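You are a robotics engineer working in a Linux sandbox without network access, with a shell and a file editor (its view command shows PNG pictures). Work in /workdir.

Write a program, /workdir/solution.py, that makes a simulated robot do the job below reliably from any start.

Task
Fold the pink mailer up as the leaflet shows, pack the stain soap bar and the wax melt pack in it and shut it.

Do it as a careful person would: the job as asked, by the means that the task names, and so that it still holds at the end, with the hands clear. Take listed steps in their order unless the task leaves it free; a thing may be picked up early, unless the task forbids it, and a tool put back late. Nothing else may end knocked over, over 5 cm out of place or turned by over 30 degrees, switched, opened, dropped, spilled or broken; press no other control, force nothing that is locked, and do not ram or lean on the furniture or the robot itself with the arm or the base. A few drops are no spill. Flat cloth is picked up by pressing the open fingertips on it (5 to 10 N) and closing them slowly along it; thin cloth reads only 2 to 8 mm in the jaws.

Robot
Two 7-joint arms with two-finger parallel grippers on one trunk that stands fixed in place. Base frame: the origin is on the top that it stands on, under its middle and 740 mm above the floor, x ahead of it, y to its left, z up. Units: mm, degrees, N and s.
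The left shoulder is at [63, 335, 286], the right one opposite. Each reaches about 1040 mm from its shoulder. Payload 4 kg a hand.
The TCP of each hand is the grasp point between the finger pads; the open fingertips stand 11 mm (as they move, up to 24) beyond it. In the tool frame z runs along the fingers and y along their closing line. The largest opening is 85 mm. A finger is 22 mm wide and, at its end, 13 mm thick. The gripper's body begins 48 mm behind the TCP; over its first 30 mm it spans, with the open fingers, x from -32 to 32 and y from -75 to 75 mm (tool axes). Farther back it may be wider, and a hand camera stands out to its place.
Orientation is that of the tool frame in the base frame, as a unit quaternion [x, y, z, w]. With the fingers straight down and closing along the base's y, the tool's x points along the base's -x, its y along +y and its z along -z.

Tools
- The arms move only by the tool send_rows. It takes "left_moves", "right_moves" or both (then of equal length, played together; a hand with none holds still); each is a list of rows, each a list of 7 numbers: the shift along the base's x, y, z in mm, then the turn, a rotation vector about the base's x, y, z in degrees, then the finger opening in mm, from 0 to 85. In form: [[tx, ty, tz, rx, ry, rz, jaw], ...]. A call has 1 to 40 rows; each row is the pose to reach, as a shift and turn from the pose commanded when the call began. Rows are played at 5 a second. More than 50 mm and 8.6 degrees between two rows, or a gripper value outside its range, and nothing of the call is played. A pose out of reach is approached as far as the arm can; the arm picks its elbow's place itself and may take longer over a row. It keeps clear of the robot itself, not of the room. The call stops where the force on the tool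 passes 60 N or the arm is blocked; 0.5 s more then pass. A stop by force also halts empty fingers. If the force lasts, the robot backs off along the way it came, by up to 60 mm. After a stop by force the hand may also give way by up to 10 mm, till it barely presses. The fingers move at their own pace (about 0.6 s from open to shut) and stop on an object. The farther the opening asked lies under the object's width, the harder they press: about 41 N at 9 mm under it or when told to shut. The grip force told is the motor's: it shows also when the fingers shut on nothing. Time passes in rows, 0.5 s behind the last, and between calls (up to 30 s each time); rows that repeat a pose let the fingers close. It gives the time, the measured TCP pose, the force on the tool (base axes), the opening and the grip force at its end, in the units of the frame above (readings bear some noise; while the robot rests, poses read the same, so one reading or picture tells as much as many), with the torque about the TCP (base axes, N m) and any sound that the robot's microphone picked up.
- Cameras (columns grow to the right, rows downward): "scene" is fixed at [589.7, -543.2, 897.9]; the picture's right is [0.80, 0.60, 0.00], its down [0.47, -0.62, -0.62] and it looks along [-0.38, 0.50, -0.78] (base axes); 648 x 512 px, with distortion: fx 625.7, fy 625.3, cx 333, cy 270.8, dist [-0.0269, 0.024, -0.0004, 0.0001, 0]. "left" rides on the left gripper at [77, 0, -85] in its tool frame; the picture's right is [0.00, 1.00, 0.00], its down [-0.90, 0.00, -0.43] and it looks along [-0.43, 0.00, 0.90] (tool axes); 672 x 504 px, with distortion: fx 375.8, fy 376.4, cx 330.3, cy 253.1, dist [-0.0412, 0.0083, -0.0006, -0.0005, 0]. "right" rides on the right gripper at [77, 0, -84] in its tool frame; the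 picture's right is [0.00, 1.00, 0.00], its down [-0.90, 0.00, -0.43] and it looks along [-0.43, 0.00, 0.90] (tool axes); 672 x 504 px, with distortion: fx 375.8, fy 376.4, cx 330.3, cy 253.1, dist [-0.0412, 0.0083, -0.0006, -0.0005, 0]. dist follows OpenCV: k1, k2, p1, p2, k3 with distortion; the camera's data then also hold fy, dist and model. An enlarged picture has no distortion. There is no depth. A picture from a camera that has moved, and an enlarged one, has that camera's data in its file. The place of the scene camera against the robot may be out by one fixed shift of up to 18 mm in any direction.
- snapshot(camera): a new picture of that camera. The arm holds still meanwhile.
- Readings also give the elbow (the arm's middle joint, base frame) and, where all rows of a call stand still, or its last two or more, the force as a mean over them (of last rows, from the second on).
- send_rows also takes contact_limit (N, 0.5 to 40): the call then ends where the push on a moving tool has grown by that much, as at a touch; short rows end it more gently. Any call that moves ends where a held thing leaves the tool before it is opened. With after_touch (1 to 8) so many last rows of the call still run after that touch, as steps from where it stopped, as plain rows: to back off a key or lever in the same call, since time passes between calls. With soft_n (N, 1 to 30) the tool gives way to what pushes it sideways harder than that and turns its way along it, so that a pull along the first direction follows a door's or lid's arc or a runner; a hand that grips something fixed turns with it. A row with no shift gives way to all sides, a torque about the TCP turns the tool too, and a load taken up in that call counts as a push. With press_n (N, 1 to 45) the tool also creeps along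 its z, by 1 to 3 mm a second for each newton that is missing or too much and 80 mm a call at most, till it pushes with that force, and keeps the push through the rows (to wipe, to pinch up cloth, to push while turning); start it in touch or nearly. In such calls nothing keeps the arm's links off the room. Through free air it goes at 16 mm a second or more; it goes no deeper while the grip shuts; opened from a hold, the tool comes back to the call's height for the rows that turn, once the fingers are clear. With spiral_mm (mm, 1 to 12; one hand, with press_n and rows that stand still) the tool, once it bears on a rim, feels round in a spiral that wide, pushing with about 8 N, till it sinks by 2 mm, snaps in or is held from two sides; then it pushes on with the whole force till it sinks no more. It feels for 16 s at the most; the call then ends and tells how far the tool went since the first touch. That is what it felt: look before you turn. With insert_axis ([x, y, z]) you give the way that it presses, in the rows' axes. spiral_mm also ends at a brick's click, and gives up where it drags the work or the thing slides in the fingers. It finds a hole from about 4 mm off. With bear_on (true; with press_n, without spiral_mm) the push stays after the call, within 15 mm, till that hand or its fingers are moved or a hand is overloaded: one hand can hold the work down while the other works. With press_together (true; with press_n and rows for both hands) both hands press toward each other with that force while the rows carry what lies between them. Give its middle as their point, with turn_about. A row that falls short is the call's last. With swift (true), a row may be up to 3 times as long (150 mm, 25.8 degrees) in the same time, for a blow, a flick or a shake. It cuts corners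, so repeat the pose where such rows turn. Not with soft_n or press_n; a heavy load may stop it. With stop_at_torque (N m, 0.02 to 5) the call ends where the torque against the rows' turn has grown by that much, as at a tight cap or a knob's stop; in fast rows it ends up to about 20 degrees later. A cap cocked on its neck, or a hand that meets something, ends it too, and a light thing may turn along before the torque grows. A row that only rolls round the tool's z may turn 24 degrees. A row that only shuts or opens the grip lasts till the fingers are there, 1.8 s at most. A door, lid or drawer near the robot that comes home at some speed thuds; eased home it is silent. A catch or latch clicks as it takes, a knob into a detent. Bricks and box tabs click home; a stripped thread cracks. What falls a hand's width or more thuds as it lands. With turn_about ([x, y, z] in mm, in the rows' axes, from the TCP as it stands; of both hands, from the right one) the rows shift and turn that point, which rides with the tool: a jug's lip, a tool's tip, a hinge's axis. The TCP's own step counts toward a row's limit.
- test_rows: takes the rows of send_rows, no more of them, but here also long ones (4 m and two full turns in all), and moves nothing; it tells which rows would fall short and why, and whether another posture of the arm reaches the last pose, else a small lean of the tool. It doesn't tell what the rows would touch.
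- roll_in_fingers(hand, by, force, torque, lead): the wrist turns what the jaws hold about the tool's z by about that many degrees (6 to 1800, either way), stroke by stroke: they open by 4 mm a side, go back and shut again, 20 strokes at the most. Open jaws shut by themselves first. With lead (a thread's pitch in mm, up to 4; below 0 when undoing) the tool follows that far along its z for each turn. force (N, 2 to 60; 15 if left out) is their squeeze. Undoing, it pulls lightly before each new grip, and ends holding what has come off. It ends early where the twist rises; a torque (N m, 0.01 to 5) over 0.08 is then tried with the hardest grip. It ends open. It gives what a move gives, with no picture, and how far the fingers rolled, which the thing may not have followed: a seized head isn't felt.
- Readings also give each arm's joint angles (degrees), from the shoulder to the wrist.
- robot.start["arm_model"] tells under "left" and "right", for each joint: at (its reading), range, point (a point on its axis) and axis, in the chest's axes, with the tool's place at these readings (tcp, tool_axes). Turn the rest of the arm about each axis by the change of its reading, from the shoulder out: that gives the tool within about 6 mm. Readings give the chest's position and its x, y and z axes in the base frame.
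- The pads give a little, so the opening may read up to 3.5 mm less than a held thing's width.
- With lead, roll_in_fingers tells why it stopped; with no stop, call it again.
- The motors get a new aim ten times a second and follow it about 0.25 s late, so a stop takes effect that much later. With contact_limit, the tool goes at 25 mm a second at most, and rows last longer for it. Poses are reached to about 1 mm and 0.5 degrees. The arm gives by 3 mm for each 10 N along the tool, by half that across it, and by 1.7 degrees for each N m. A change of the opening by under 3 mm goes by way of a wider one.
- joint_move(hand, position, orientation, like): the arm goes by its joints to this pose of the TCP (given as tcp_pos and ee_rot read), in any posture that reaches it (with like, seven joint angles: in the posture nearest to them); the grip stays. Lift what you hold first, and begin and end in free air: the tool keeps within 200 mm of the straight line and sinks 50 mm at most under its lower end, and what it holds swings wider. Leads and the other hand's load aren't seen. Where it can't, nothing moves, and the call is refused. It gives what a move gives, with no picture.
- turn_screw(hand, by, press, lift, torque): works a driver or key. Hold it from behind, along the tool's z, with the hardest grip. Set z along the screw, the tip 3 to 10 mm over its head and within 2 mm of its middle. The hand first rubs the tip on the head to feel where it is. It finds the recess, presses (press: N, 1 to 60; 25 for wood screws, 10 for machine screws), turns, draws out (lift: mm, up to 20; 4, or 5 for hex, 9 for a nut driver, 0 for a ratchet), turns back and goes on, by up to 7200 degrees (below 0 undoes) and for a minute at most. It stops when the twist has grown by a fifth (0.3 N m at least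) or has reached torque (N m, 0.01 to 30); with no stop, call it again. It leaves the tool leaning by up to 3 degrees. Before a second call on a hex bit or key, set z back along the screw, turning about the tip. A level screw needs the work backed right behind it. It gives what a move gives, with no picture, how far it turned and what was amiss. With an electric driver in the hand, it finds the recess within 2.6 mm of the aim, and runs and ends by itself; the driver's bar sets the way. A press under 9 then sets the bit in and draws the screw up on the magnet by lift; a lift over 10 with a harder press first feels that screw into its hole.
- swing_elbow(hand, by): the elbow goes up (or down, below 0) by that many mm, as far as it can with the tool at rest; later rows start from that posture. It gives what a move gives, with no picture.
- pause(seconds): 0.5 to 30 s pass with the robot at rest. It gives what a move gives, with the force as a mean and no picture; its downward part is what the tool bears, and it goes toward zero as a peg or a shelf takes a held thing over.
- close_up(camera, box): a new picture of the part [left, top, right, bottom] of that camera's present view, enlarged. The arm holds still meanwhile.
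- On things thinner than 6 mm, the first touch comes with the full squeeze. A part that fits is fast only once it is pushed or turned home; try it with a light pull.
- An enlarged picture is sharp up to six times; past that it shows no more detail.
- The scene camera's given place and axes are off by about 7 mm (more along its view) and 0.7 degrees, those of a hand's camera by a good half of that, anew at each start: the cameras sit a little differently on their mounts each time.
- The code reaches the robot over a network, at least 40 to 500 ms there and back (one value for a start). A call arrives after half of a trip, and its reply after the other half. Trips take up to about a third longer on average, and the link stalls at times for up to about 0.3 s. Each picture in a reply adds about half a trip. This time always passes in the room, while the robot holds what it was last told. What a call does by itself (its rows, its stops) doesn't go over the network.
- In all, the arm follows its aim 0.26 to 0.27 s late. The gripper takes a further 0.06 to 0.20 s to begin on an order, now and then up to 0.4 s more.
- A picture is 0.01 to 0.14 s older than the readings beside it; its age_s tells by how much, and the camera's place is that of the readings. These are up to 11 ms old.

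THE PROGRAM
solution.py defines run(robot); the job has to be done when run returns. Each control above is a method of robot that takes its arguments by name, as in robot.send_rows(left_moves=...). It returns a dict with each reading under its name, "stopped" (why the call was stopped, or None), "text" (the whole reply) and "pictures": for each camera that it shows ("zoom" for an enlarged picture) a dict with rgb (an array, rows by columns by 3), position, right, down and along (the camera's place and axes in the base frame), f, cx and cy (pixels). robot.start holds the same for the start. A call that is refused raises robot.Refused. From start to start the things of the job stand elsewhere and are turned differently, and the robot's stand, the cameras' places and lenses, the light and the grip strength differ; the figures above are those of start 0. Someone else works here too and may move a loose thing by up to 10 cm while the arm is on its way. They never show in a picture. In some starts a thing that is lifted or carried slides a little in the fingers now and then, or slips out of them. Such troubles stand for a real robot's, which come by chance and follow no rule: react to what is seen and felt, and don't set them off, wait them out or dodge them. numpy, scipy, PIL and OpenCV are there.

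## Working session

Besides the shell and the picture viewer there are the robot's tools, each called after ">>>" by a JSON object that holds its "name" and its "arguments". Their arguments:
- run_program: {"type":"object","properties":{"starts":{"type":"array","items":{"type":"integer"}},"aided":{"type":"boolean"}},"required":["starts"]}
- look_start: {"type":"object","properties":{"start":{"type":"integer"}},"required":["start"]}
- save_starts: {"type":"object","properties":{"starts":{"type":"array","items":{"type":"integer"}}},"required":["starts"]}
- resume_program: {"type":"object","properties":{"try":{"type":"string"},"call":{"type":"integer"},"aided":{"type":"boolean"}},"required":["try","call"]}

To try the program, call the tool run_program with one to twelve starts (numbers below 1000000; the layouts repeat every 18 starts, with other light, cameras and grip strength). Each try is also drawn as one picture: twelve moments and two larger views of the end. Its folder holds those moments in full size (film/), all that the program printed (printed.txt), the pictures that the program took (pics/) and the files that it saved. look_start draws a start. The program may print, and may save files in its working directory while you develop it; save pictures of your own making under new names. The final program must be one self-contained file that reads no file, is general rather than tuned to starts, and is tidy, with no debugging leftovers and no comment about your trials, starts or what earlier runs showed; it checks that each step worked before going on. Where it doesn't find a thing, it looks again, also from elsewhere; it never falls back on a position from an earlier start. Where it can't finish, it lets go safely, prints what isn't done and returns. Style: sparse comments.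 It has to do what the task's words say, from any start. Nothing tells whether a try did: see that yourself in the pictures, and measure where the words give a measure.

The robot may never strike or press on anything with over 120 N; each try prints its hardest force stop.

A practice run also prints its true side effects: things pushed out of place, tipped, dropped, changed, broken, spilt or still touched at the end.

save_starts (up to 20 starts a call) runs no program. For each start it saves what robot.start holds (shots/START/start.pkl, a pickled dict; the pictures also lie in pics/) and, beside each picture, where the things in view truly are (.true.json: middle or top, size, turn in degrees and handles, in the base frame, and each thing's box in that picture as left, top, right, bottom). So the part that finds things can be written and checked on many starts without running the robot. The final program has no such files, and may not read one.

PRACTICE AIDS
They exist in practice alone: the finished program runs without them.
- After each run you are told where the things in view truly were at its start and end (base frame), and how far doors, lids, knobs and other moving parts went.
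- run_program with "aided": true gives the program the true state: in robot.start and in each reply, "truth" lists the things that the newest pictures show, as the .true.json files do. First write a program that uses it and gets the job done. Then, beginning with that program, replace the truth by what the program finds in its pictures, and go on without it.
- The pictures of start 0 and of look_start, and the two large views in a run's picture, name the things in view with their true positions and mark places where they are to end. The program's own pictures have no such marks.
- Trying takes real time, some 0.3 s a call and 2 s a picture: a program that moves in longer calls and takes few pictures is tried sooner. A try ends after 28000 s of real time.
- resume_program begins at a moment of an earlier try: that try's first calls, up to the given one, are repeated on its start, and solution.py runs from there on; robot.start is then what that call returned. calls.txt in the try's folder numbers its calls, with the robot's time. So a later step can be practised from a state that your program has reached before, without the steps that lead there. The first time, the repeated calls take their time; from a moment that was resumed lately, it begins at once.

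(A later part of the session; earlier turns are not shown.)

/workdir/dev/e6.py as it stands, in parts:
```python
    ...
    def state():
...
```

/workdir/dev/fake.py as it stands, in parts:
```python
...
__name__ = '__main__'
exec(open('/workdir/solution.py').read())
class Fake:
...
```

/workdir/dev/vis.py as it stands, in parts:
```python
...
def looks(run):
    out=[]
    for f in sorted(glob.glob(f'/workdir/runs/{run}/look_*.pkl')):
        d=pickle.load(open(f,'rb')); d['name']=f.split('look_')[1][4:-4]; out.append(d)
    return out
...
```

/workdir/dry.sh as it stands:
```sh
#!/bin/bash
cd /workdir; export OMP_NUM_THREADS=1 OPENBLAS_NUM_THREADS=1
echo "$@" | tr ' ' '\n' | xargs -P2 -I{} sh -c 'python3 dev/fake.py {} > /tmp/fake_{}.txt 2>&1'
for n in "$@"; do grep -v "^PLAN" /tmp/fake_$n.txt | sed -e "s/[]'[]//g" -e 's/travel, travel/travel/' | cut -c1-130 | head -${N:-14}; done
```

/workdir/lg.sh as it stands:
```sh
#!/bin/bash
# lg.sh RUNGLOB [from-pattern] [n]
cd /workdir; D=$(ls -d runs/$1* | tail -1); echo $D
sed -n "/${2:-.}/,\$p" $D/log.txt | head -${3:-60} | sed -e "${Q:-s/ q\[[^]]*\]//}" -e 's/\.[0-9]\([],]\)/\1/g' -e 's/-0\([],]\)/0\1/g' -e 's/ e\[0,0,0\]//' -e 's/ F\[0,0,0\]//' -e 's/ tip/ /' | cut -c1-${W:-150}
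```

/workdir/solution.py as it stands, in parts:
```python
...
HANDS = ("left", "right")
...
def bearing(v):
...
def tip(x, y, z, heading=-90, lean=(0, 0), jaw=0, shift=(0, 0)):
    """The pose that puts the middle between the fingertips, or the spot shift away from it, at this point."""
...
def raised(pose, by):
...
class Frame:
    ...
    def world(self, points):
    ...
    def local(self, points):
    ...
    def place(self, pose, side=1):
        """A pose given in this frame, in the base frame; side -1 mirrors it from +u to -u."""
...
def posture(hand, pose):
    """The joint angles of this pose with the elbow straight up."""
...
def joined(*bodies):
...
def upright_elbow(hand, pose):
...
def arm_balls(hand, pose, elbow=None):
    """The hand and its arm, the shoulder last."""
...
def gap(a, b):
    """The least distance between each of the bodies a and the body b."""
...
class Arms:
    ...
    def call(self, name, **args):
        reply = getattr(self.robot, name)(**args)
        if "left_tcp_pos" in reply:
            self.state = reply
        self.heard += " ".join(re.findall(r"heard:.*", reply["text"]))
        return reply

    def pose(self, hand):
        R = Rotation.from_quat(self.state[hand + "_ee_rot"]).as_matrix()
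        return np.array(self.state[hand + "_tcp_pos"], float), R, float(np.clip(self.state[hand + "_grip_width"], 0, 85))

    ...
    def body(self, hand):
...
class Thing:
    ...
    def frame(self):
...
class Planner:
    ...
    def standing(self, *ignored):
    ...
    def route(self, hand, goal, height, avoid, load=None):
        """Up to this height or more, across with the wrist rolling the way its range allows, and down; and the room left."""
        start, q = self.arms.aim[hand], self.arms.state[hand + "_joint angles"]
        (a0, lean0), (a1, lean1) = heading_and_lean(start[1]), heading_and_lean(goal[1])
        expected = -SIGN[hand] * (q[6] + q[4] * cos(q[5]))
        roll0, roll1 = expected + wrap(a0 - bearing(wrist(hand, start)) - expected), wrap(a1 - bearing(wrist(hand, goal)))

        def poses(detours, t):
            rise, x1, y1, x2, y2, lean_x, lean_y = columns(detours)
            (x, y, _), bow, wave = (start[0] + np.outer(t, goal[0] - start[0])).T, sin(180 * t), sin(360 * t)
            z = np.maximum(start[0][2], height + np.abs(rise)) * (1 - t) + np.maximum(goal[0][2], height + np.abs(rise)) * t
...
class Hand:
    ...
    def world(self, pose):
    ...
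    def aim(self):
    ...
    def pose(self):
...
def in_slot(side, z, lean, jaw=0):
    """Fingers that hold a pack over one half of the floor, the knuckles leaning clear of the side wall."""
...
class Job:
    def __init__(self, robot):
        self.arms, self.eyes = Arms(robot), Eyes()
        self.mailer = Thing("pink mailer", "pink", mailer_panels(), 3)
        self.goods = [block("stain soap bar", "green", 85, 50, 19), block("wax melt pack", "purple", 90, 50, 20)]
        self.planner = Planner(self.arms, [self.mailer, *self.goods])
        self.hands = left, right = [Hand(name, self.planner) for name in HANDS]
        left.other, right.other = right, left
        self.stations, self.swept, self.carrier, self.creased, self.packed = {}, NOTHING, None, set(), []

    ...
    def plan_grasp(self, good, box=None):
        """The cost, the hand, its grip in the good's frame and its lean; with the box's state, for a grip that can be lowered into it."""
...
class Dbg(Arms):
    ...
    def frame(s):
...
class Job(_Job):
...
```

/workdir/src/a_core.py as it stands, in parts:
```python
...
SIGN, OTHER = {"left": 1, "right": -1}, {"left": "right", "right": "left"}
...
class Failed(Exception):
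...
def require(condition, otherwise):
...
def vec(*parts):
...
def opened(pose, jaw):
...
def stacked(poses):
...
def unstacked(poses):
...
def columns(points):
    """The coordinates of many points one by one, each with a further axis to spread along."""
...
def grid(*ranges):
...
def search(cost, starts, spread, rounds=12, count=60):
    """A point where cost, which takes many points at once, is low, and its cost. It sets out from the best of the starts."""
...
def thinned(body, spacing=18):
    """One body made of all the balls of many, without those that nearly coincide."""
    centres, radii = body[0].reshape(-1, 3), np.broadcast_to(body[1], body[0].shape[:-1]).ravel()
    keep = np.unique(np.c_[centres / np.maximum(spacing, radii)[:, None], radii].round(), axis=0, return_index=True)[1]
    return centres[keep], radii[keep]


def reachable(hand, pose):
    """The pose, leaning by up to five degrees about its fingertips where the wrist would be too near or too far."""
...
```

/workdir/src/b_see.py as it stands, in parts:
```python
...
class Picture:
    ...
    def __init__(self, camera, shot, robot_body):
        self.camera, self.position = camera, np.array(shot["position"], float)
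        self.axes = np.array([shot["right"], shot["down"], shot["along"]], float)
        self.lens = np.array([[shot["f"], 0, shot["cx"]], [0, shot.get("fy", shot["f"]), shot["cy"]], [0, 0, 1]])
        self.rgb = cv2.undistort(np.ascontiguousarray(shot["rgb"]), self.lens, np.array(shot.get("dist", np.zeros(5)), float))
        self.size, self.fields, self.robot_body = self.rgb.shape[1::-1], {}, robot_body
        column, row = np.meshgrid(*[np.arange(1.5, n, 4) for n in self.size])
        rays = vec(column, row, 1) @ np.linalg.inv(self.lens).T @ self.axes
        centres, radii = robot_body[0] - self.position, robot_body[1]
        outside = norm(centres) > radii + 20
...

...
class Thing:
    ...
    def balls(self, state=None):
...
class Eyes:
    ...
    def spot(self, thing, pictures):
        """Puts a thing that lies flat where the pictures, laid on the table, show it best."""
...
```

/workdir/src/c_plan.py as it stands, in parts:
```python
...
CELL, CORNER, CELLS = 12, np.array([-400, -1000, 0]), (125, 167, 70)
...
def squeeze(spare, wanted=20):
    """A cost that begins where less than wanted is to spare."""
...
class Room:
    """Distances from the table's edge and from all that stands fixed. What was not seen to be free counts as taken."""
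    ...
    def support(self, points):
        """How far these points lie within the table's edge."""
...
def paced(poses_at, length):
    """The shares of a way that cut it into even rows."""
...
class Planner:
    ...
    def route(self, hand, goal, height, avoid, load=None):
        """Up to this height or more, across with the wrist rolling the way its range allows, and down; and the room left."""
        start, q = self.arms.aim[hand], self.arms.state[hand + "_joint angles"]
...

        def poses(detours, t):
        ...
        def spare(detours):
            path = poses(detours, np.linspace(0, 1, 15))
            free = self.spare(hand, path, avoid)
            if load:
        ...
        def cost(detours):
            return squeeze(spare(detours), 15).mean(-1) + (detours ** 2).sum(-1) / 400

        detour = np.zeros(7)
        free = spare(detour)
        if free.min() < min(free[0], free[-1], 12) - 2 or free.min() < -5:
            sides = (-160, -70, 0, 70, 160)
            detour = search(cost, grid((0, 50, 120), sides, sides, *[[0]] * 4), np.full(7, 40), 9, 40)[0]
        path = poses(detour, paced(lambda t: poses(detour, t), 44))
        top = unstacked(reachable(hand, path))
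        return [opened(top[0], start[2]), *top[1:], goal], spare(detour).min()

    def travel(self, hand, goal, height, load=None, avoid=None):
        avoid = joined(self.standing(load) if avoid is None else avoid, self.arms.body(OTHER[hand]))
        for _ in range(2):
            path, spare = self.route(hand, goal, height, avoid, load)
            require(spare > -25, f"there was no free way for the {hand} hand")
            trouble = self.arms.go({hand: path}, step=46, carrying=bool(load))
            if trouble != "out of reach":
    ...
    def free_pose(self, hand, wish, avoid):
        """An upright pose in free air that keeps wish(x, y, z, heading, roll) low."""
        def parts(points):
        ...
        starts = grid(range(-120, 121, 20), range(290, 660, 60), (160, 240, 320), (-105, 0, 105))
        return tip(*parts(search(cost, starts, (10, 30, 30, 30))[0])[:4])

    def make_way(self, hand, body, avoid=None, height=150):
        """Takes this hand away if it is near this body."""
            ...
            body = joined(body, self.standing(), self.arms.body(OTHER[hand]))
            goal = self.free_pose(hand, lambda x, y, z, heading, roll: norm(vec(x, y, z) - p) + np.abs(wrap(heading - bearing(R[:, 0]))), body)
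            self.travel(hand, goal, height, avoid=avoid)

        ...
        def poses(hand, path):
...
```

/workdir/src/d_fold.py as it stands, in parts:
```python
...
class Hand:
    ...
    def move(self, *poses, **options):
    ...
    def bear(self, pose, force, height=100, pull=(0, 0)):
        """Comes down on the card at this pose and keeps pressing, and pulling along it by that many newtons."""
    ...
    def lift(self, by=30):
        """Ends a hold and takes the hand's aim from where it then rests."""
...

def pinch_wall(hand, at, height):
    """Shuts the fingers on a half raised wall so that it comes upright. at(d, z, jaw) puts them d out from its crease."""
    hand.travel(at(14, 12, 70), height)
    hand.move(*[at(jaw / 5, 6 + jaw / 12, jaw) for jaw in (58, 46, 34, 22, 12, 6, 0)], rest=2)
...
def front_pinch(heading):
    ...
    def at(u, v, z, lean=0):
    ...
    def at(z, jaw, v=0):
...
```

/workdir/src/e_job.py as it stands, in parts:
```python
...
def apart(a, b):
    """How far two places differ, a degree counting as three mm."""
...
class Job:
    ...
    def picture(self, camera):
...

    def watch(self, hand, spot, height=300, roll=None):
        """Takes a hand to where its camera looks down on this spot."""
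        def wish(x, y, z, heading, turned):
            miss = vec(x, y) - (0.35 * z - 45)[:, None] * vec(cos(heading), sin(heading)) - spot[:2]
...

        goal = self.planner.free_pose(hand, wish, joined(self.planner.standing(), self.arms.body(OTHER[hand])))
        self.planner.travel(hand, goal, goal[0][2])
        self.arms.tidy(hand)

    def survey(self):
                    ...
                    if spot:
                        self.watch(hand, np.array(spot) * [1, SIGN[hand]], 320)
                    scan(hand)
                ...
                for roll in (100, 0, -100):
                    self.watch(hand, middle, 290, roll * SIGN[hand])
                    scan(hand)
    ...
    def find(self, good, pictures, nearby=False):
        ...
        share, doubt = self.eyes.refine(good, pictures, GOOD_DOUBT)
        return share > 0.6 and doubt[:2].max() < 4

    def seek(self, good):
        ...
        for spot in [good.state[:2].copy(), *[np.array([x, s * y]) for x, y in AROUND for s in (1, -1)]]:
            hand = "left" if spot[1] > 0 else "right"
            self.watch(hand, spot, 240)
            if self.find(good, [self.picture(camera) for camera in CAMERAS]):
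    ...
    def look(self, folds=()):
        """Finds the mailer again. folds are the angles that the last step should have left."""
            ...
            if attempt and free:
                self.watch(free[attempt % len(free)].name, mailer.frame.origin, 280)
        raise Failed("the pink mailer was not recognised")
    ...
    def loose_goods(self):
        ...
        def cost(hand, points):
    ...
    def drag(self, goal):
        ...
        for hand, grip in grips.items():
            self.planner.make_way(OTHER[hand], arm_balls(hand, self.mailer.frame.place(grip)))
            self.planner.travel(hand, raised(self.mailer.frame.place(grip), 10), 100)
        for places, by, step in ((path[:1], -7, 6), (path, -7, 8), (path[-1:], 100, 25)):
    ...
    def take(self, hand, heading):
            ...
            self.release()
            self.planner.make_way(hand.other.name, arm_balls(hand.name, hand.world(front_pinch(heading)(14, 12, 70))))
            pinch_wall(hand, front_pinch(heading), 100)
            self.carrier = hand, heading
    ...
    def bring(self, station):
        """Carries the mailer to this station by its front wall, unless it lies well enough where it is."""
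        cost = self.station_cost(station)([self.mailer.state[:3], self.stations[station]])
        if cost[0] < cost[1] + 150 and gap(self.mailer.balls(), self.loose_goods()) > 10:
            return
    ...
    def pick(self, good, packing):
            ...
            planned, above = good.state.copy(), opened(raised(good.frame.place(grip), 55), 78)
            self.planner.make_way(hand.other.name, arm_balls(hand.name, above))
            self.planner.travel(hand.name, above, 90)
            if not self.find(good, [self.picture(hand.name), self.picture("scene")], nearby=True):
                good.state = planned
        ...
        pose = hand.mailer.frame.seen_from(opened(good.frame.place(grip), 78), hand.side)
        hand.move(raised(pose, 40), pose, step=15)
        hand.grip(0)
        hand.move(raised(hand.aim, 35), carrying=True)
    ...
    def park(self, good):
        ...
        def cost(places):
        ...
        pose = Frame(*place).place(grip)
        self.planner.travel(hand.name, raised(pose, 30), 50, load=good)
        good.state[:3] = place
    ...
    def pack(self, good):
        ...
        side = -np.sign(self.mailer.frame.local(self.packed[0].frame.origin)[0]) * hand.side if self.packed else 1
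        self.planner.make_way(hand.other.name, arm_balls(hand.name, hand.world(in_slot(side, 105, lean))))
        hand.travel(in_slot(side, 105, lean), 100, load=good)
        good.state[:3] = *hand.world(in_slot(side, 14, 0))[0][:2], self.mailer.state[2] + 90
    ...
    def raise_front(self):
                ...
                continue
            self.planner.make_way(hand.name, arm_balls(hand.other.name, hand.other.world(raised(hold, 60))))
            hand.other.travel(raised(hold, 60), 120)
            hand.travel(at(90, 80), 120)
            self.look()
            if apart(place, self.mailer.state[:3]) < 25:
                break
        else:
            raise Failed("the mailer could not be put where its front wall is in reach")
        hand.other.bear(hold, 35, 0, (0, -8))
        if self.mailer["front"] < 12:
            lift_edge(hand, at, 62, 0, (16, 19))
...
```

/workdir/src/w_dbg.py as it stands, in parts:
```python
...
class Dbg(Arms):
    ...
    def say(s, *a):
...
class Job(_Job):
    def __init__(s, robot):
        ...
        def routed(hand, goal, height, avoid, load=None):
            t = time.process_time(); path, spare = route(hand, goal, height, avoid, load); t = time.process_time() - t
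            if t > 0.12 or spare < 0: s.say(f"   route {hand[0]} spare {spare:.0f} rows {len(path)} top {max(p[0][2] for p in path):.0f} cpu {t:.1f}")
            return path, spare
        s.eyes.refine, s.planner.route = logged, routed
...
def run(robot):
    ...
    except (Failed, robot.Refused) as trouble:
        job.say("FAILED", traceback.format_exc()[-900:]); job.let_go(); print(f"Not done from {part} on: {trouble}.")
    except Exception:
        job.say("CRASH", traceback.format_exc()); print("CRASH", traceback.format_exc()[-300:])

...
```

View /workdir/runs/076_start9/film.png

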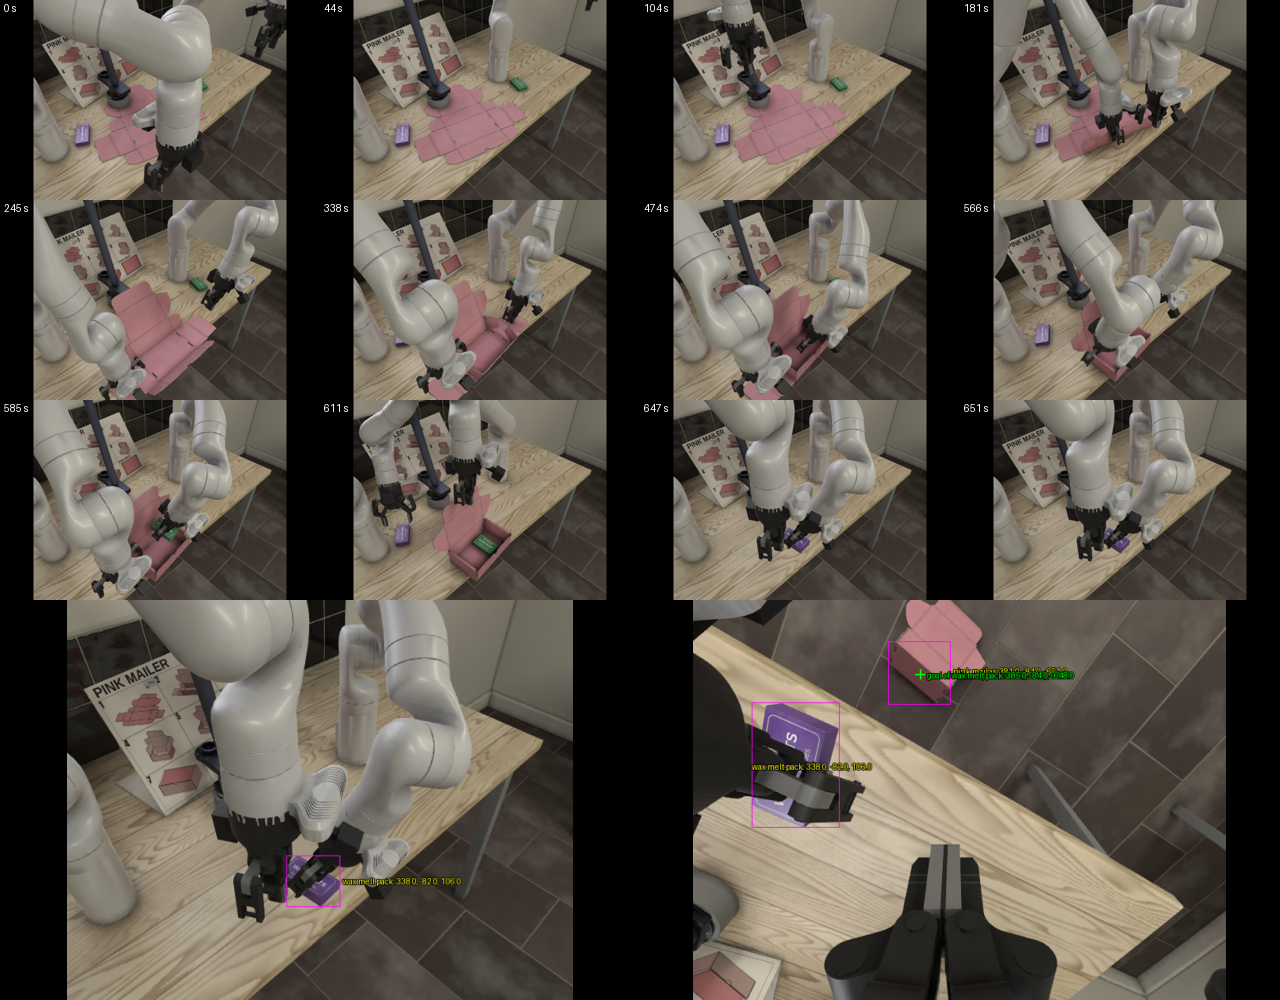

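```bash
cd /workdir && grep -v "^#[0-9]" runs/076_start9/log.txt | cut -c1-150 | head -120
```

```text
  == #54 pink [229,4,75] q0.98 s0.2 err[0.0,0.1] -0.1 tilt0 
  == #54 green [178,354,343] q1.00 s0.4 err[0.4,0.2] 0.4 tilt0 
  == #54 purple [68,-220,148] q0.86 s0.3 err[-1.0,-0.3] 0.2 tilt0 
PLAN cpu 45 7 {'fold': ([300.0, 0.0, 90.0], 0), 'tilt': ([356.0, -37.0, 90.0], 0), 'shut': ([284.0, 12.0, 91.0], 21)}
###### clear stain soap bar 54
###### clear wax melt pack 54
###### raise_front [] 54
  == #59 pink [230,4,75] q0.95 s0.4 err[0.1,-1.0] -0.2 tilt0 
  == #75 pink [227,4,74] q0.94 s0.4 err[0.1,1.5] -0.5 tilt0 F=61/57
###### raise_back [] 75
  == #81 pink [230,5,74] q0.87 s0.6 err[0.2,-0.5] 0.1 tilt0 F=92/90
  == #86 pink [357,-36,90] q0.83 s0.6 err[1.6,-0.5] -0.3 tilt3 
   route l spare 15 rows 22 top 198 cpu 0.4
   route l spare 1 rows 7 top 187 cpu 0.4
  == #97 pink [355,-37,90] q0.97 s0.5 err[1.5,-0.6] 0.0 tilt4 B=56/55
###### square_walls [] 97
  == #106 pink [356,-38,90] q0.99 s0.4 err[0.7,-0.8] 0.1 tilt0 F=45/45
  == #110 pink [355,-39,90] q0.95 s0.4 err[-0.0,-0.4] 0.1 tilt0 
  == #119 pink [356,-38,90] q0.96 s0.5 err[0.7,-0.6] 0.2 tilt0 
  == #132 pink [340,-40,95] q0.96 s0.5 err[0.5,0.2] 0.2 tilt0 F=79/71 B=73
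###### turn_ears ['left'] 132
  == #144 pink [337,-41,96] q0.97 s0.5 err[-0.2,-0.6] 0.1 tilt0 rfe=65/70 rbe=66/68
###### turn_ears ['right'] 144
  == #153 pink [337,-41,96] q0.94 s0.4 err[-0.0,-0.7] 0.0 tilt0 
  == #165 pink [337,-41,96] q0.96 s0.4 err[0.0,-0.6] 0.0 tilt0 lfe=66/69 lbe=67/68
###### first_side ['left'] 165
  == #174 pink [337,-40,96] q0.98 s0.5 err[0.9,0.1] -0.0 tilt0 
  == #196 pink [336,-54,96] q0.94 s0.5 err[-1.8,-0.3] 0.2 tilt2 ro=41/40 rt=50/39 ri=-2/9
  == #202 pink [336,-54,96] q0.95 s0.5 err[-1.0,0.3] 0.2 tilt2 F=83 B=82
   SOUND 211 heard: click, click
  == #222 pink [335,-56,97] q0.98 s0.5 err[-2.0,0.1] -0.2 tilt0 F=86/85 B=87/87 ro=88/90
###### second_side ['right'] 222
  == #237 pink [335,-55,97] q0.99 s0.5 err[-1.4,-0.2] -0.0 tilt0 lfe=90/90 lbe=91/90
   route l spare 15 rows 4 top 110 cpu 0.6
  == #266 pink [335,-57,97] q0.98 s0.5 err[-1.9,-0.1] -0.2 tilt0 lo=42 lt=39/37 li=9/13
   SOUND 272 heard: click, click
   route r spare -1 rows 6 top 109 cpu 0.0
  == #285 pink [335,-55,97] q0.99 s0.4 err[-0.5,0.1] -0.1 tilt0 F=87 B=85 lo=89/90
###### place_tray [] 285
  == #288 pink [335,-55,97] q1.00 s0.3 err[-0.5,0.1] -0.1 tilt0 
###### pack stain soap bar 288
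  == #291 green [178,353,343] q0.99 s0.5 err[-0.1,-0.8] 0.4 tilt0 
   route l spare 14 rows 12 top 133 cpu 0.6
  == #298 pink [335,-56,97] q0.96 s0.4 err[-0.9,-0.2] -0.3 tilt0 
  == #306 pink [336,-52,97] q0.98 s0.4 err[-0.9,-0.1] -0.1 tilt0 
  == #306 green [326,-21,184] q0.92 s0.5 err[-3.3,1.2] -1.9 tilt0 
###### pack wax melt pack 306
   route l spare 7 rows 30 top 211 cpu 0.4
  == #309 purple [70,-220,149] q0.54 s0.5 err[0.7,-0.1] 1.2 tilt0 
  == #313 purple [69,-220,329] q0.91 s0.5 err[0.4,-0.3] 1.1 tilt0 
  == #316 purple [69,-221,329] q0.91 s0.5 err[0.7,-0.3] 1.0 tilt0 
LETGO <run_path>.Failed: the wax melt pack was not caught
  == #326 pink [336,-52,97] q0.99 s0.5 err[-0.3,0.1] 0.1 tilt0 
  == #330 purple [138,-215,150] q0.88 s0.6 err[0.9,0.5] 1.0 tilt0 
###### pack wax melt pack 330
   route l spare 10 rows 26 top 120 cpu 0.4
  == #333 purple [136,-215,149] q0.99 s0.5 err[-0.5,-0.3] 0.4 tilt0 
   route l spare -15 rows 12 top 219 cpu 0.5
   SOUND 338 heard: thud, thud, thud, thud
  == #341 pink [235,176,84] q0.00 s8.0 err[237.5,181.1] 2.4 tilt126 
  == #344 pink [232,234,117] q0.00 s8.0 err[294.4,192.2] 34.9 tilt126 
  == #347 pink [232,234,117] q0.00 s8.0 err[294.4,192.2] 34.9 tilt126 
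  == #350 pink [232,234,117] q0.00 s8.0 err[294.4,192.2] 34.9 tilt126 
LETGO <run_path>.Failed: the pink mailer was not recognised
CRASH Traceback (most recent call last):
  File "solution.py", line 1662, in handle
    return step(good)
  File "solution.py", line 1820, in logged
    s.say("######", step.__name__, g.name, s.arms.calls); s.keep(); step(g)
                                                                    ~~~~^^^
  File "solution.py", line 1489, in pack
    self.look()
    ~~~~~~~~~^^
  File "solution.py", line 1269, in look
    raise Failed("the pink mailer was not recognised")
<run_path>.Failed: the pink mailer was not recognised

During handling of the above exception, another exception occurred:

Traceback (most recent call last):
  File "solution.py", line 1827, in run
    for part in job.steps():
                ~~~~~~~~~^^
  File "solution.py", line 1692, in steps
    self.handle(self.pack, good)
    ~~~~~~~~~~~^^^^^^^^^^^^^^^^^
  File "solution.py", line 1821, in handle
    super().handle(logged, good)
    ~~~~~~~~~~~~~~^^^^^^^^^^^^^^
  File "solution.py", line 1666, in handle
    self.let_go()
    ~~~~~~~~~~~^^
  File "solution.py", line 1813, in let_go
    s.say("LETGO", traceback.format_exc().strip().split("\n")[-1]); super().let_go()
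                                                                    ~~~~~~~~~~~~~~^^
  File "solution.py", line 1634, in let_go
    if jaw > 40 and self.arms.state[hand + "_grasp_force"] > 5 and self.planner.room.support(p) > 30:
                                                                   ~~~~~~~~~~~~~~~~~~~~~~~~~^^^
  File "solution.py", line 659, in support
    return ndimage.map_coordinates(self.edge, np.moveaxis((points - CORNER) / CELL, -1, 0)[:2], order=1, mode="nearest")
           ~~~~~~~~~~~~~~~~~~~~~~~^^^^^^^^^^^^^^^^^^^^^^^^^^^^^^^^^^^^^^^^^^^^^^^^^^^^^^^^^^^^^^^^^^^^^^^^^^^^^^^^^^^^^^
RuntimeError: input and output rank must be > 0
```

```bash
cd /workdir && Q="s/XX//" ./lg.sh 076 "pack stain" 60 | grep -v "^  File\|^    [a-z~^]" | head -48; cat runs/076_start9/calls.txt | sed -n '316,339p' | cut -c1-120
```

```text
runs/076_start9
###### pack stain soap bar 288
#289 t575 l [424,105,69] e[0,1,-1] w78.3 q[-5,26,-11,141,15,40,-3] 
  == #291 green [178,353,343] q0.99 s0.5 err[0,0] 0.4 tilt0 
#292 t578 l [423,104,15] F[1,0,0] w78.3 q[-1,37,-6,143,20,26,-8] 
#293 t580 l [424,107,9] w49.7 q[-1,37,-6,143,20,26,-8] 
#294 t581 l [424,107,44] F[0,0,-1] w49.7 q[-5,30,-11,142,18,35,-6] 
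   route l spare 14 rows 12 top 133 cpu 0.6
#295 t584 l [30,4,106] e[0,2,0] F[-1,0,-1] w49.7 q[34,47,-15,79,-5,77,-51] 
  == #298 pink [335,-56,97] q0.96 s0.4 err[0,0] -0.3 tilt0 
#299 t587 l [30,4,105] e[0,1,0] F[0,0,-1] w49.7 q[34,47,-15,79,-5,77,-51] 
#300 t588 l [30,3,39] e[0,1,-1] w49.7 q[34,53,-15,81,-4,69,-50] 
#301 t590 l [30,3,15] e[0,1,0] F[0,0,2] w49.7 q[34,55,-15,82,-4,66,-50] 
#302 t592 l [27,3,15] e[0,1,0] w57.1 q[34,55,-15,82,-4,66,-50] 
#303 t593 l [26,4,116] e[0,1,0] w57.1 q[34,46,-15,78,-5,77,-52] 
  == #306 pink [336,-52,97] q0.98 s0.4 err[0,0] -0.1 tilt0 
  == #306 green [326,-21,184] q0.92 s0.5 err[-3,1] -1.9 tilt0 
###### pack wax melt pack 306
   route l spare 7 rows 30 top 211 cpu 0.4
#307 t603 l [-131,289,70] e[0,0,-1] w78.4 q[74,52,-46,93,66,62,64] 
  == #309 purple [70,-220,149] q0.54 s0.5 err[0,0] 1.2 tilt0 
#310 t606 r [-15,28,243] w0.1 q[47,10,2,103,0,67,-16] 
  == #313 purple [69,-220,329] q0.91 s0.5 err[0,0] 1.1 tilt0 
#314 t610 l [-132,289,69] e[0,0,-1] F[0,-1,1] w78.4 q[78,51,-43,95,70,62,58] 
  == #316 purple [69,-221,329] q0.91 s0.5 err[0,0] 1.0 tilt0 
#317 t613 l [-132,289,15] e[0,1,-1] w78.1 q[80,56,-39,96,75,58,52] 
#318 t614 l [-135,286,5] e[0,1,0] w0.0 q[80,56,-39,96,75,58,52] 
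#319 t615 l [-136,285,40] e[0,0,-1] w0.0 q[79,52,-41,96,72,60,56] 
LETGO <run_path>.Failed: the wax melt pack was not caught
#320 t616 l [-137,286,39] e[0,1,-1] F[0,-1,1] w0.0 q[79,53,-41,96,72,60,56] 
#321 t618 l [-124,299,97] e[1,1,-1] w0.0 q[78,47,-45,95,66,65,59] 
#322 t619 r [-16,28,243] w0.1 q[47,10,2,103,0,67,-16] 
#323 t621 r [-16,28,283] w0.1 q[47,8,1,98,0,74,-16] 
  == #326 pink [336,-52,97] q0.99 s0.5 err[0,0] 0.1 tilt0 
#327 t624 r [-14,28,241] e[0,0,-1] F[0,1,0] w0.1 q[50,10,5,104,-1,66,-13] 
  == #330 purple [138,-215,150] q0.88 s0.6 err[0,0] 1.0 tilt0 
###### pack wax melt pack 330
   route l spare 10 rows 26 top 120 cpu 0.4
#331 t633 l [-139,216,69] e[0,2,-1] w78.2 q[68,60,-10,56,-9,83,-42] 
  == #333 purple [136,-215,149] q0.99 s0.5 err[0,0] 0.4 tilt0 
#334 t636 l [-138,216,15] e[1,0,0] w78.2 q[68,64,-10,57,-8,77,-40] 
#335 t638 l [-137,219,8] w49.9 q[68,65,-10,57,-8,78,-40] 
#336 t639 l [-137,220,42] e[0,1,-1] F[0,0,-1] w49.9 q[68,62,-10,56,-8,81,-41] 
#337 t641 r [-148,-55,237] e[-2,0,-1] w0.1 q[32,12,13,102,-3,66,13] 
   route l spare -15 rows 12 top 219 cpu 0.5
   SOUND 338 heard: thud, thud, thud, thud
#338 t646 l [-5,44,105] e[0,1,0] F[0,0,-1] w49.9 q[39,44,-3,83,-23,67,-37] 
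  == #341 pink [235,176,84] q0.00 s8.0 err[237,181] 2.4 tilt126 
316 610.6 s snapshot
317 612.6 s send_rows
318 614.3 s send_rows
319 615.4 s send_rows
320 616.5 s send_rows
321 618.2 s send_rows
322 619.2 s send_rows
323 620.7 s send_rows
324 620.9 s snapshot
325 621.1 s snapshot
326 621.4 s snapshot
327 623.7 s send_rows
328 623.8 s snapshot
329 624.1 s snapshot
330 624.3 s snapshot
331 633.3 s send_rows
332 633.5 s snapshot
333 633.7 s snapshot
334 635.9 s send_rows
335 638.0 s send_rows
336 639.0 s send_rows
337 641.2 s send_rows
338 645.9 s send_rows
339 646.1 s snapshot
```

```bash
cd /workdir/runs/076_start9 && python3 - <<'E'
import cv2,numpy as np
a=[cv2.imread(f) for f in ('fit_309_purple.jpg','fit_316_purple.jpg')]
cv2.imwrite('/workdir/pics/m.png',np.vstack(a))
exec(open('/workdir/dev/vis.py').read())
R=Room.__new__(Room); R.edge,f,st,aim=pickle.load(open('room.pkl','rb'))
print([(y,[round(float(v)) for v in R.support(vec(np.array([300,350,400]),y,0))]) for y in (-500,-200,0,200,500)])
E
```

```text
[(-500, [92, 46, -2]), (-200, [98, 48, -2]), (0, [98, 48, -2]), (200, [98, 48, -2]), (500, [89, 42, -2])]
```

View /workdir/pics/m.png

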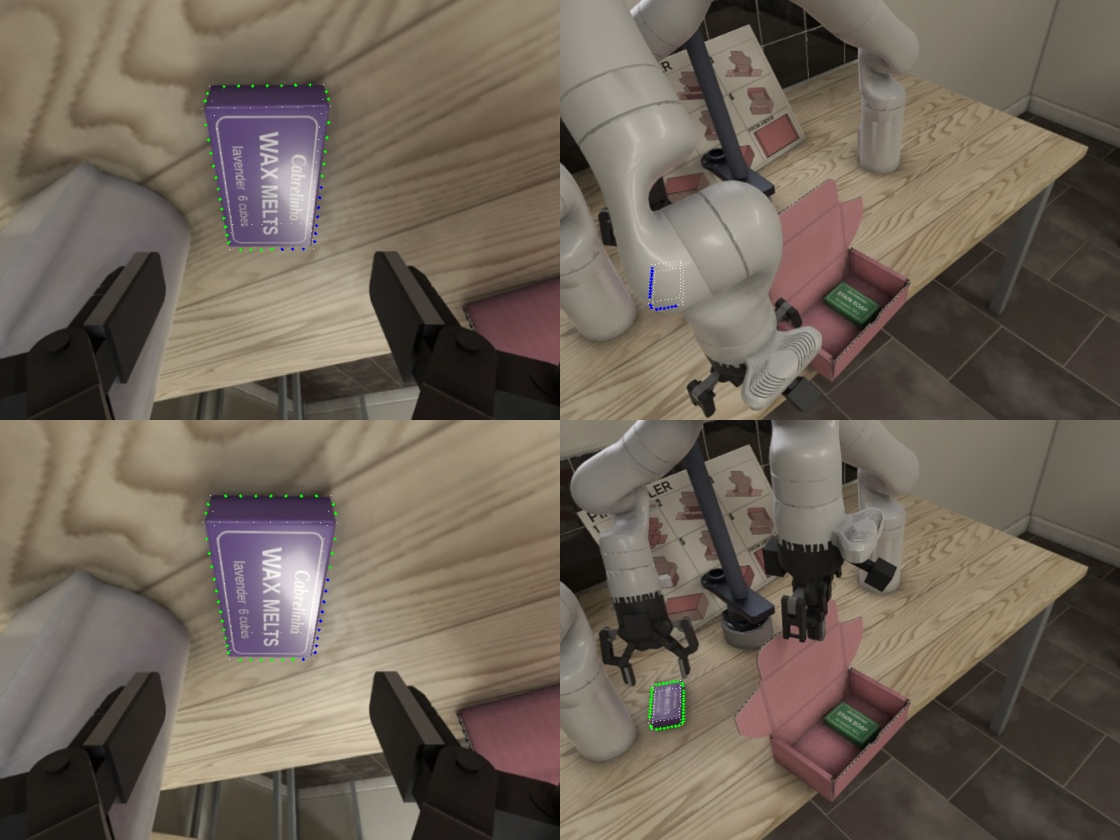

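```bash
cd /workdir && cat > dev/re.py <<'E'
"""Rebuilds a Job offline from a run's room.pkl and state_NNN.pkl."""
import sys, os, pickle, glob
_src=open('/workdir/solution.py').read(); os.makedirs('/tmp/re',exist_ok=True); os.chdir('/tmp/re'); exec(_src)
def rebuild(run, call):
    D=glob.glob(f'/workdir/runs/{run}')[0]
    class R: start=pickle.load(open('/workdir/shots/9/start.pkl','rb'))
    j=Job(R); room=Room.__new__(Room); room.edge,f,_,_=pickle.load(open(D+'/room.pkl','rb')); room.field=np.float32(f); j.planner.room=room
    d=pickle.load(open(f'{D}/state_{call:03d}.pkl','rb')); j.stations,j.swept=d['stations'],d['swept']
    for t,s in zip(j.planner.things,d['states']): t.state=s
    j.arms.state=dict(j.arms.state)
    for h in HANDS: put(j,h,d['aim'][h])
    return j
def put(j,h,pose):
    j.arms.aim[h]=pose; j.arms.state.update({h+'_tcp_pos':pose[0],h+'_ee_rot':Rotation.from_matrix(pose[1]).as_quat(),h+'_grip_width':pose[2],h+'_joint angles':posture(h,pose),h+'_elbow':upright_elbow(h,pose)})
E
cat > /tmp/x.py <<'E'
exec(open('/workdir/dev/re.py').read())
j=rebuild('076_start9',330); g=j.goods[1]; g.state[:3]=136,-215,149; j.planner.things.remove(j.goods[0])
c,hand,grip,lean=j.plan_grasp(g,j.mailer.state); print(c,hand.name,lean)
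put(j,'left',raised(g.frame.place(grip),35))
goal=hand.world(in_slot(-1,105,lean))
put(j,'right',j.mailer.frame.place(tip(-148,-55,237,-60)))
for av,name in ((joined(j.planner.standing(g),j.arms.body('right')),'both'),(j.planner.standing(g),'alone')):
  path,sp=j.planner.route('left',goal,100,av,g); print(name,sp)
  for p in path:
    b=arm_balls('left',p); d=[gap((b[0][i][None,None],b[1][i:i+1]),j.planner.standing(g))[0] for i in range(len(b[1]))]
    print(j.mailer.frame.local(p[0]).round(), round(float(bearing(p[1][:,0]))), round(min(d)), int(np.argmin(d)), round(float(gap(b,j.arms.body('right')))))
E
python3 /tmp/x.py
```

```text
159.17033049046464 left 25.0
both -14.820208060096153
[-142.  212.  219.] -31 78 5 28
[-133.  172.  219.] -27 46 5 21
[-102.  171.  219.] -25 37 5 21
[-74. 201. 219.] -26 44 8 48
[-43. 225. 219.] -27 46 8 950
[-25. 195. 219.] -20 16 8 92
[-22. 155. 219.] -14 14 8 52
[-23. 115. 219.] -8 2 5 21
[-24.  74. 219.] -3 -15 1 11
[-26.  34. 219.] 1 19 0 27
[-29.  -7. 219.] 6 59 3 13
[-29.  -7. 124.] 6 51 3 33
alone 12.389175652811119
[-142.  212.  209.] -31 75 5 30
[-154.  170.  209.] -26 49 5 26
[-159.  127.  209.] -21 31 5 -8
[-155.   84.  209.] -16 27 3 -55
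[-142.   42.  209.] -10 29 3 -80
[-113.   10.  209.] -4 48 0 -54
[-72.  -4. 209.] 1 56 0 -34
[-29.  -7. 209.] 6 58 3 15
[-29.  -7. 124.] 6 51 3 33
```

```bash
cd /workdir && python3 - <<'E'
def sub(p, a, b, n=1):
    s=open(p).read(); assert s.count(a)>=1, (p,a); assert n==0 or s.count(a)==n, (p,a,s.count(a)); open(p,'w').write(s.replace(a,b))
c='src/c_plan.py'; e='src/e_job.py'; b='src/b_see.py'
sub(c,'''        return ndimage.map_coordinates(self.edge, np.moveaxis((points - CORNER) / CELL, -1, 0)[:2], order=1, mode="nearest")''',
'''        return ndimage.map_coordinates(self.edge, columns((points - CORNER) / CELL)[:2], order=1, mode="nearest")[..., 0]''')
sub(c,'''and down; and the room left."""''','''and down; and whether that is free."""''')
sub(c,'''np.linspace(0, 1, 15))
            free''','''np.linspace(0, 1, 20))
            free''')
sub(c,'''            return squeeze(spare(detours), 15).mean(-1) + (detours ** 2).sum(-1) / 400

        detour = np.zeros(7)
        free = spare(detour)
        if free.min() < min(free[0], free[-1], 12) - 2 or free.min() < -5:
            sides = (-160, -70, 0, 70, 160)
            detour = search(cost, grid((0, 50, 120), sides, sides, *[[0]] * 4), np.full(7, 40), 9, 40)[0]
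        path = poses(detour, paced(lambda t: poses(detour, t), 44))
        top = unstacked(reachable(hand, path))
        return [opened(top[0], start[2]), *top[1:], goal], spare(detour).min()

    def travel(self, hand, goal, height, load=None, avoid=None):
        avoid = joined(self.standing(load) if avoid is None else avoid, self.arms.body(OTHER[hand]))
        for _ in range(2):
            path, spare = self.route(hand, goal, height, avoid, load)
            require(spare > -25, f"there was no free way for the {hand} hand")
''','''            free = spare(detours)
            return (squeeze(free) + 10 * squeeze(free, 4)).mean(-1) + (detours ** 2).sum(-1) / 400

        detour = np.zeros(7)
        ends = spare(detour)[[0, -1]].min()
        for wanted, far in ((min(ends, 14) - 2, 160), (min(ends, 0), 280)):
            if spare(detour).min() < wanted:
                sides = np.array([-1, -0.45, 0, 0.45, 1]) * far
                detour = search(cost, [detour, *grid(sides[2:], sides, sides, *[[0]] * 4)], np.full(7, far / 4), 9, 40)[0]
        path = poses(detour, paced(lambda t: poses(detour, t), 44))
        top = unstacked(reachable(hand, path))
        return [opened(top[0], start[2]), *top[1:], goal], spare(detour).min() > min(ends, 0) - 6

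    def travel(self, hand, goal, height, load=None, avoid=None, alone=False):
        """alone: the other hand is idle and makes way."""
        avoid = self.standing(load) if avoid is None else avoid
        for _ in range(2):
            path, free = self.route(hand, goal, height, avoid if alone else joined(avoid, self.arms.body(OTHER[hand])), load)
            require(free, f"there was no free way for the {hand} hand")
            if alone:
                self.make_way(OTHER[hand], thinned(arm_balls(hand, stacked(path))))
''')
sub('src/a_core.py','np.maximum(spacing, radii)[:, None]','np.maximum(spacing, radii * 0.6)[:, None]')
sub(b,'centres, radii = robot_body[0] - self.position, robot_body[1]','centres, radii = robot_body[0] - self.position, robot_body[1] + 15 * (robot_body[0][:, 2] > 300) * (camera == "scene")')
sub(e,'''    def watch(self, hand, spot, height=300, roll=None):
        """Takes a hand to where its camera looks down on this spot."""
''','''    def watch(self, hands, spot, height=300, roll=None):
        """Takes the best placed of these hands to where its camera looks down on this spot."""
''')
sub(e,'''        goal = self.planner.free_pose(hand, wish, joined(self.planner.standing(), self.arms.body(OTHER[hand])))
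        self.planner.travel(hand, goal, goal[0][2])
''','''        alone, standing = len(hands) > 1, self.planner.standing()
        goals = [(*self.planner.free_pose(h, wish, standing if alone else joined(standing, self.arms.body(OTHER[h]))), h) for h in hands]
        goal, _, hand = min(goals, key=lambda option: option[1])
        self.planner.travel(hand, goal, goal[0][2], alone=alone)
''')
sub(c,'''        return tip(*parts(search(cost, starts, (10, 30, 30, 30))[0])[:4])''','''        best, least = search(cost, starts, (10, 30, 30, 30))
        return tip(*parts(best)[:4]), least''')
sub(c,'"""An upright pose in free air that keeps wish(x, y, z, heading, roll) low."""','"""An upright pose in free air that keeps wish(x, y, z, heading, roll) low, and its cost."""')
sub(c,'bearing(R[:, 0]))), body)\n','bearing(R[:, 0]))), body)[0]\n')
sub(e,'self.watch(hand, np.array(spot)','self.watch([hand], np.array(spot)')
sub(e,'self.watch(hand, middle','self.watch([hand], middle')
sub(e,'''            hand = "left" if spot[1] > 0 else "right"
            self.watch(hand, spot, 240)''','''            self.watch(HANDS, spot, 240)''')
sub(e,'self.watch(free[attempt % len(free)].name,','self.watch([free[attempt % len(free)].name],')
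sub(e,'return share > 0.6 and doubt','return share > 0.5 and doubt')
sub(e,'''            self.planner.make_way(hand.other.name, arm_balls(hand.name, above))
            self.planner.travel(hand.name, above, 90)
            if not self.find(good, [self.picture(hand.name), self.picture("scene")], nearby=True):''','''            self.planner.travel(hand.name, above, 90, alone=True)
            if not self.find(good, [self.picture(hand.name)], nearby=True):''')
sub(e,'''        hand.move(raised(pose, 40), pose, step=15)
''','''        hand.move(raised(pose, 40))
        hand.move(pose, step=5, contact_limit=10)
''')
sub(e,'self.planner.travel(hand.name, raised(pose, 30), 50, load=good)','self.planner.travel(hand.name, raised(pose, 30), 50, good, alone=True)')
sub(e,'''        self.planner.make_way(hand.other.name, arm_balls(hand.name, hand.world(in_slot(side, 105, lean))))
        hand.travel(in_slot(side, 105, lean), 100, load=good)''','''        hand.travel(in_slot(side, 105, lean), 100, load=good, alone=True)''')
sub(e,'''            self.planner.make_way(OTHER[hand], arm_balls(hand, self.mailer.frame.place(grip)))
            self.planner.travel(hand, raised(self.mailer.frame.place(grip), 10), 100)''','''            self.planner.travel(hand, raised(self.mailer.frame.place(grip), 10), 100, alone=hand == "left")''')
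sub(e,'''            self.planner.make_way(hand.other.name, arm_balls(hand.name, hand.world(front_pinch(heading)(14, 12, 70))))
            pinch_wall(hand, front_pinch(heading), 100)''','''            pinch_wall(hand, front_pinch(heading), 100, alone=True)''')
sub('src/d_fold.py','def pinch_wall(hand, at, height):','def pinch_wall(hand, at, height, alone=False):')
sub('src/d_fold.py','hand.travel(at(14, 12, 70), height)','hand.travel(at(14, 12, 70), height, alone=alone)')
sub(e,'''        if cost[0] < cost[1] + 150 and gap(self.mailer.balls(), self.loose_goods()) > 10:''','''        if cost[0] < cost[1] + 150 and apart(self.mailer.state[:3], self.stations[station]) < (20 if self.carrier else 60):''')
sub(e,'unless it lies well enough where it is.','unless it is nearly there.')
sub(e,'''            self.planner.make_way(hand.name, arm_balls(hand.other.name, hand.other.world(raised(hold, 60))))
            hand.other.travel(raised(hold, 60), 120)
            hand.travel(at(90, 80), 120)
            self.look()
            if apart(place, self.mailer.state[:3]) < 25:
                break
        else:
            raise Failed("the mailer could not be put where its front wall is in reach")
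        hand.other.bear(hold, 35, 0, (0, -8))
''','''            hand.other.travel(raised(hold, 60), 120, alone=True)
            hand.travel(at(90, 80), 120)
            self.look()
            if apart(place, self.mailer.state[:3]) < 25:
                place = self.mailer.state[:3].copy()
                hand.other.bear(hold, 35, 0, (0, -8))
                self.look()
                if apart(place, self.mailer.state[:3]) < 20:
                    break
                hand.other.lift(90)
        else:
            raise Failed("the mailer could not be put where its front wall is in reach")
''')
w='src/w_dbg.py'
sub(w,'''path, spare = route(hand, goal, height, avoid, load); t = time.process_time() - t
            if t > 0.12 or spare < 0: s.say(f"   route {hand[0]} spare {spare:.0f} rows''','''path, free = route(hand, goal, height, avoid, load); t = time.process_time() - t
            sp = s.planner.spare(hand, stacked(path[:-1]), avoid)
            if t > 0.2 or sp.min() < 0 or not free: s.say(f"   route {hand[0]} {free} spare {sp[0]:.0f} {sp.min():.0f} {sp[-1]:.0f} rows''')
sub(w,'return path, spare','return path, free')
sub(w,'s.say("LETGO", traceback.format_exc().strip().split("\\n")[-1]);','s.say("LETGO", s.arms.calls, traceback.format_exc().strip().split("Failed: ")[-1][:100], re.findall(r", in (\\w+)", traceback.format_exc())[2:]);')
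sub(w,'job.say("FAILED", traceback.format_exc()[-900:])','job.say("FAILED", trouble)')
sub(w,'job.say("CRASH", traceback.format_exc()); print("CRASH", traceback.format_exc()[-300:])','open("crash.txt", "w").write(traceback.format_exc()); job.say("CRASH", traceback.format_exc()[-200:], re.findall(r", in (\\w+)", traceback.format_exc())); print("CRASH")')
E
cat > /tmp/sub.py <<'E'
import os; os.chdir('/workdir')
def sub(p, a, b, n=1):
    s=open(p).read(); assert s.count(a)>=1, (p,a); assert n==0 or s.count(a)==n, (p,a,s.count(a)); open(p,'w').write(s.replace(a,b))
A,B,C,D,E,W=['src/'+f for f in ('a_core.py','b_see.py','c_plan.py','d_fold.py','e_job.py','w_dbg.py')]
E
cp /tmp/sub.py dev/sub.py; ./b.sh a b c d e w; N=20 ./dry.sh 1 6 7 14 15 16 17 9
```

```text
Traceback (most recent call last):
  File "/workdir/dev/fake.py", line 2, in <module>
    import sys, os, pickle, json, glob, copy
  File "/workdir/dev/re.py", line 2, in <module>
    import sys, os, pickle, glob
AttributeError: module re has no attribute compile (consider renaming /workdir/dev/re.py since it has the same name as the standar
Traceback (most recent call last):
  File "/workdir/dev/fake.py", line 2, in <module>
    import sys, os, pickle, json, glob, copy
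  File "/workdir/dev/re.py", line 2, in <module>
    import sys, os, pickle, glob
AttributeError: module re has no attribute compile (consider renaming /workdir/dev/re.py since it has the same name as the standar
Traceback (most recent call last):
  File "/workdir/dev/fake.py", line 2, in <module>
    import sys, os, pickle, json, glob, copy
  File "/workdir/dev/re.py", line 2, in <module>
    import sys, os, pickle, glob
AttributeError: module re has no attribute compile (consider renaming /workdir/dev/re.py since it has the same name as the standar
Traceback (most recent call last):
  File "/workdir/dev/fake.py", line 2, in <module>
    import sys, os, pickle, json, glob, copy
  File "/workdir/dev/re.py", line 2, in <module>
    import sys, os, pickle, glob
AttributeError: module re has no attribute compile (consider renaming /workdir/dev/re.py since it has the same name as the standar
Traceback (most recent call last):
  File "/workdir/dev/fake.py", line 2, in <module>
    import sys, os, pickle, json, glob, copy
  File "/workdir/dev/re.py", line 2, in <module>
    import sys, os, pickle, glob
AttributeError: module re has no attribute compile (consider renaming /workdir/dev/re.py since it has the same name as the standar
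Traceback (most recent call last):
  File "/workdir/dev/fake.py", line 2, in <module>
    import sys, os, pickle, json, glob, copy
  File "/workdir/dev/re.py", line 2, in <module>
    import sys, os, pickle, glob
AttributeError: module re has no attribute compile (consider renaming /workdir/dev/re.py since it has the same name as the standar
Traceback (most recent call last):
  File "/workdir/dev/fake.py", line 2, in <module>
    import sys, os, pickle, json, glob, copy
  File "/workdir/dev/re.py", line 2, in <module>
    import sys, os, pickle, glob
AttributeError: module re has no attribute compile (consider renaming /workdir/dev/re.py since it has the same name as the standar
Traceback (most recent call last):
  File "/workdir/dev/fake.py", line 2, in <module>
    import sys, os, pickle, json, glob, copy
  File "/workdir/dev/re.py", line 2, in <module>
    import sys, os, pickle, glob
AttributeError: module re has no attribute compile (consider renaming /workdir/dev/re.py since it has the same name as the standar
```

```bash
cd /workdir && mv dev/re.py dev/rebuild.py && rm -rf dev/__pycache__ && sed -i 's/head -${N:-14}/head -${N:-12}/' dry.sh; N=16 ./dry.sh 1 6 7 14 15 16 17 9
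```

```text
==== layout 1
  park purple   11.  214. -128.  349. -418.  219.
  28 gap -5 travel, make_way, travel
  29 l d 364..478 q7 124 room -6 pinch_wall, travel
  30 l d 366..375 q7 124 room -5 bring, take, pinch_wall
  52 r d 428..631 q7 109 room -7 overbend_back, travel
  52 gap -7 overbend_back, travel
  53 r d 600..609 q7 109 room -8 square_walls, overbend_back
  53 gap -8 square_walls, overbend_back
  54 r d 592..613 q7 108 room -2 square_walls, overbend_back
  66 r d 474..548 q7 63 room -2 turn_ears, fold_ears
DONE 264 546 cpu 32
==== layout 6
  carry tilt right 180 882, 3370, 3351, 896
  park green  497. -502.   24. 196.  -8. 126.
  park purple  120. -111.  130.  90. 106. 183.
  carry tilt right 180 882, 3437, 3351, 896
  40 r d 212..288 q7 81 room 63 pinch_wall, travel
  41 r d 212..214 q7 5 room 64 bring, take, pinch_wall
  43 r d 241..442 q7 107 room 63 raise_back, bring
  45 gap -74 bear, travel
  46 gap -36 raise_back, tilt_floor, bear
  47 gap -27 raise_back, tilt_floor, bear
  48 gap -23 raise_back, tilt_floor
  49 gap -8 raise_back, tilt_floor, lift
  50 gap -8 tilt_floor, make_way, travel
  51 r d 245..411 q7 179 room 27 raise_back, tilt_floor
  83 l d 358..519 q7 178 room 80 fold_ears, travel
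==== layout 7
  carry tilt right 180 313, 680, 1014, 313
  park green  143. -221. -158. 561.  14.  84.
  carry tilt right 180 374, 1267, 1572, 375
  61 l d 489..636 q7 99 room -9 overbend_back, travel
  61 gap -10 overbend_back, travel
  62 l d 605..614 q7 99 room -10 square_walls, overbend_back
  62 gap -11 square_walls, overbend_back
  63 l d 600..642 q7 98 room -5 square_walls, overbend_back
  67 l d 660..733 q7 86 room 77 overbend_front, travel
  76 l d 436..540 q7 38 room -3 turn_ears, fold_ears
  199 l d 657..719 q7 52 room 30 pack, travel
  200 l d 719..719 q7 51 room 81 pack
DONE 272 559 cpu 39
==== layout 14
  park purple 176. -29.  12.   81. -179.   78.
  26 gap -15 travel, make_way, travel
DONE 254 502 cpu 24
==== layout 15
  carry tilt right 180 286
  park green 263. 157.  77.  82. 180.  98.
  11 r d 244..547 q7 178 room 50 raise_front, travel
  14 r d 260..290 q7 179 room 57 bear, travel
  carry tilt right 180 286
DONE 256 511 cpu 29
==== layout 16
  park purple  267. -240. -178.  200. -401.  153.
DONE 255 496 cpu 24
==== layout 17
  park green  229. -372.  148.  133. -519.  179.
  park purple 190. 110.  89. 124. 472. 246.
  28 l d 362..535 q7 85 room -16 raise_front, travel
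  33 l d 502..512 q7 85 room -16 lift_edge, travel
  66 r d 428..631 q7 109 room -7 overbend_back, travel
  66 gap -7 overbend_back, travel
  67 r d 600..609 q7 109 room -8 square_walls, overbend_back
  67 gap -8 square_walls, overbend_back
  68 r d 592..613 q7 108 room -2 square_walls, overbend_back
  80 r d 474..548 q7 63 room -2 turn_ears, fold_ears
DONE 278 557 cpu 30
==== layout 9
  1 l d 370..526 q7 176 room 56 raise_front, travel
  191 gap -3 bear, travel
  192 gap -4 bend_wing, hold_corner, bear
  193 gap -4 bend_wing, hold_corner, bear
  194 gap -4 hold_corner, travel
DONE 246 487 cpu 24
```

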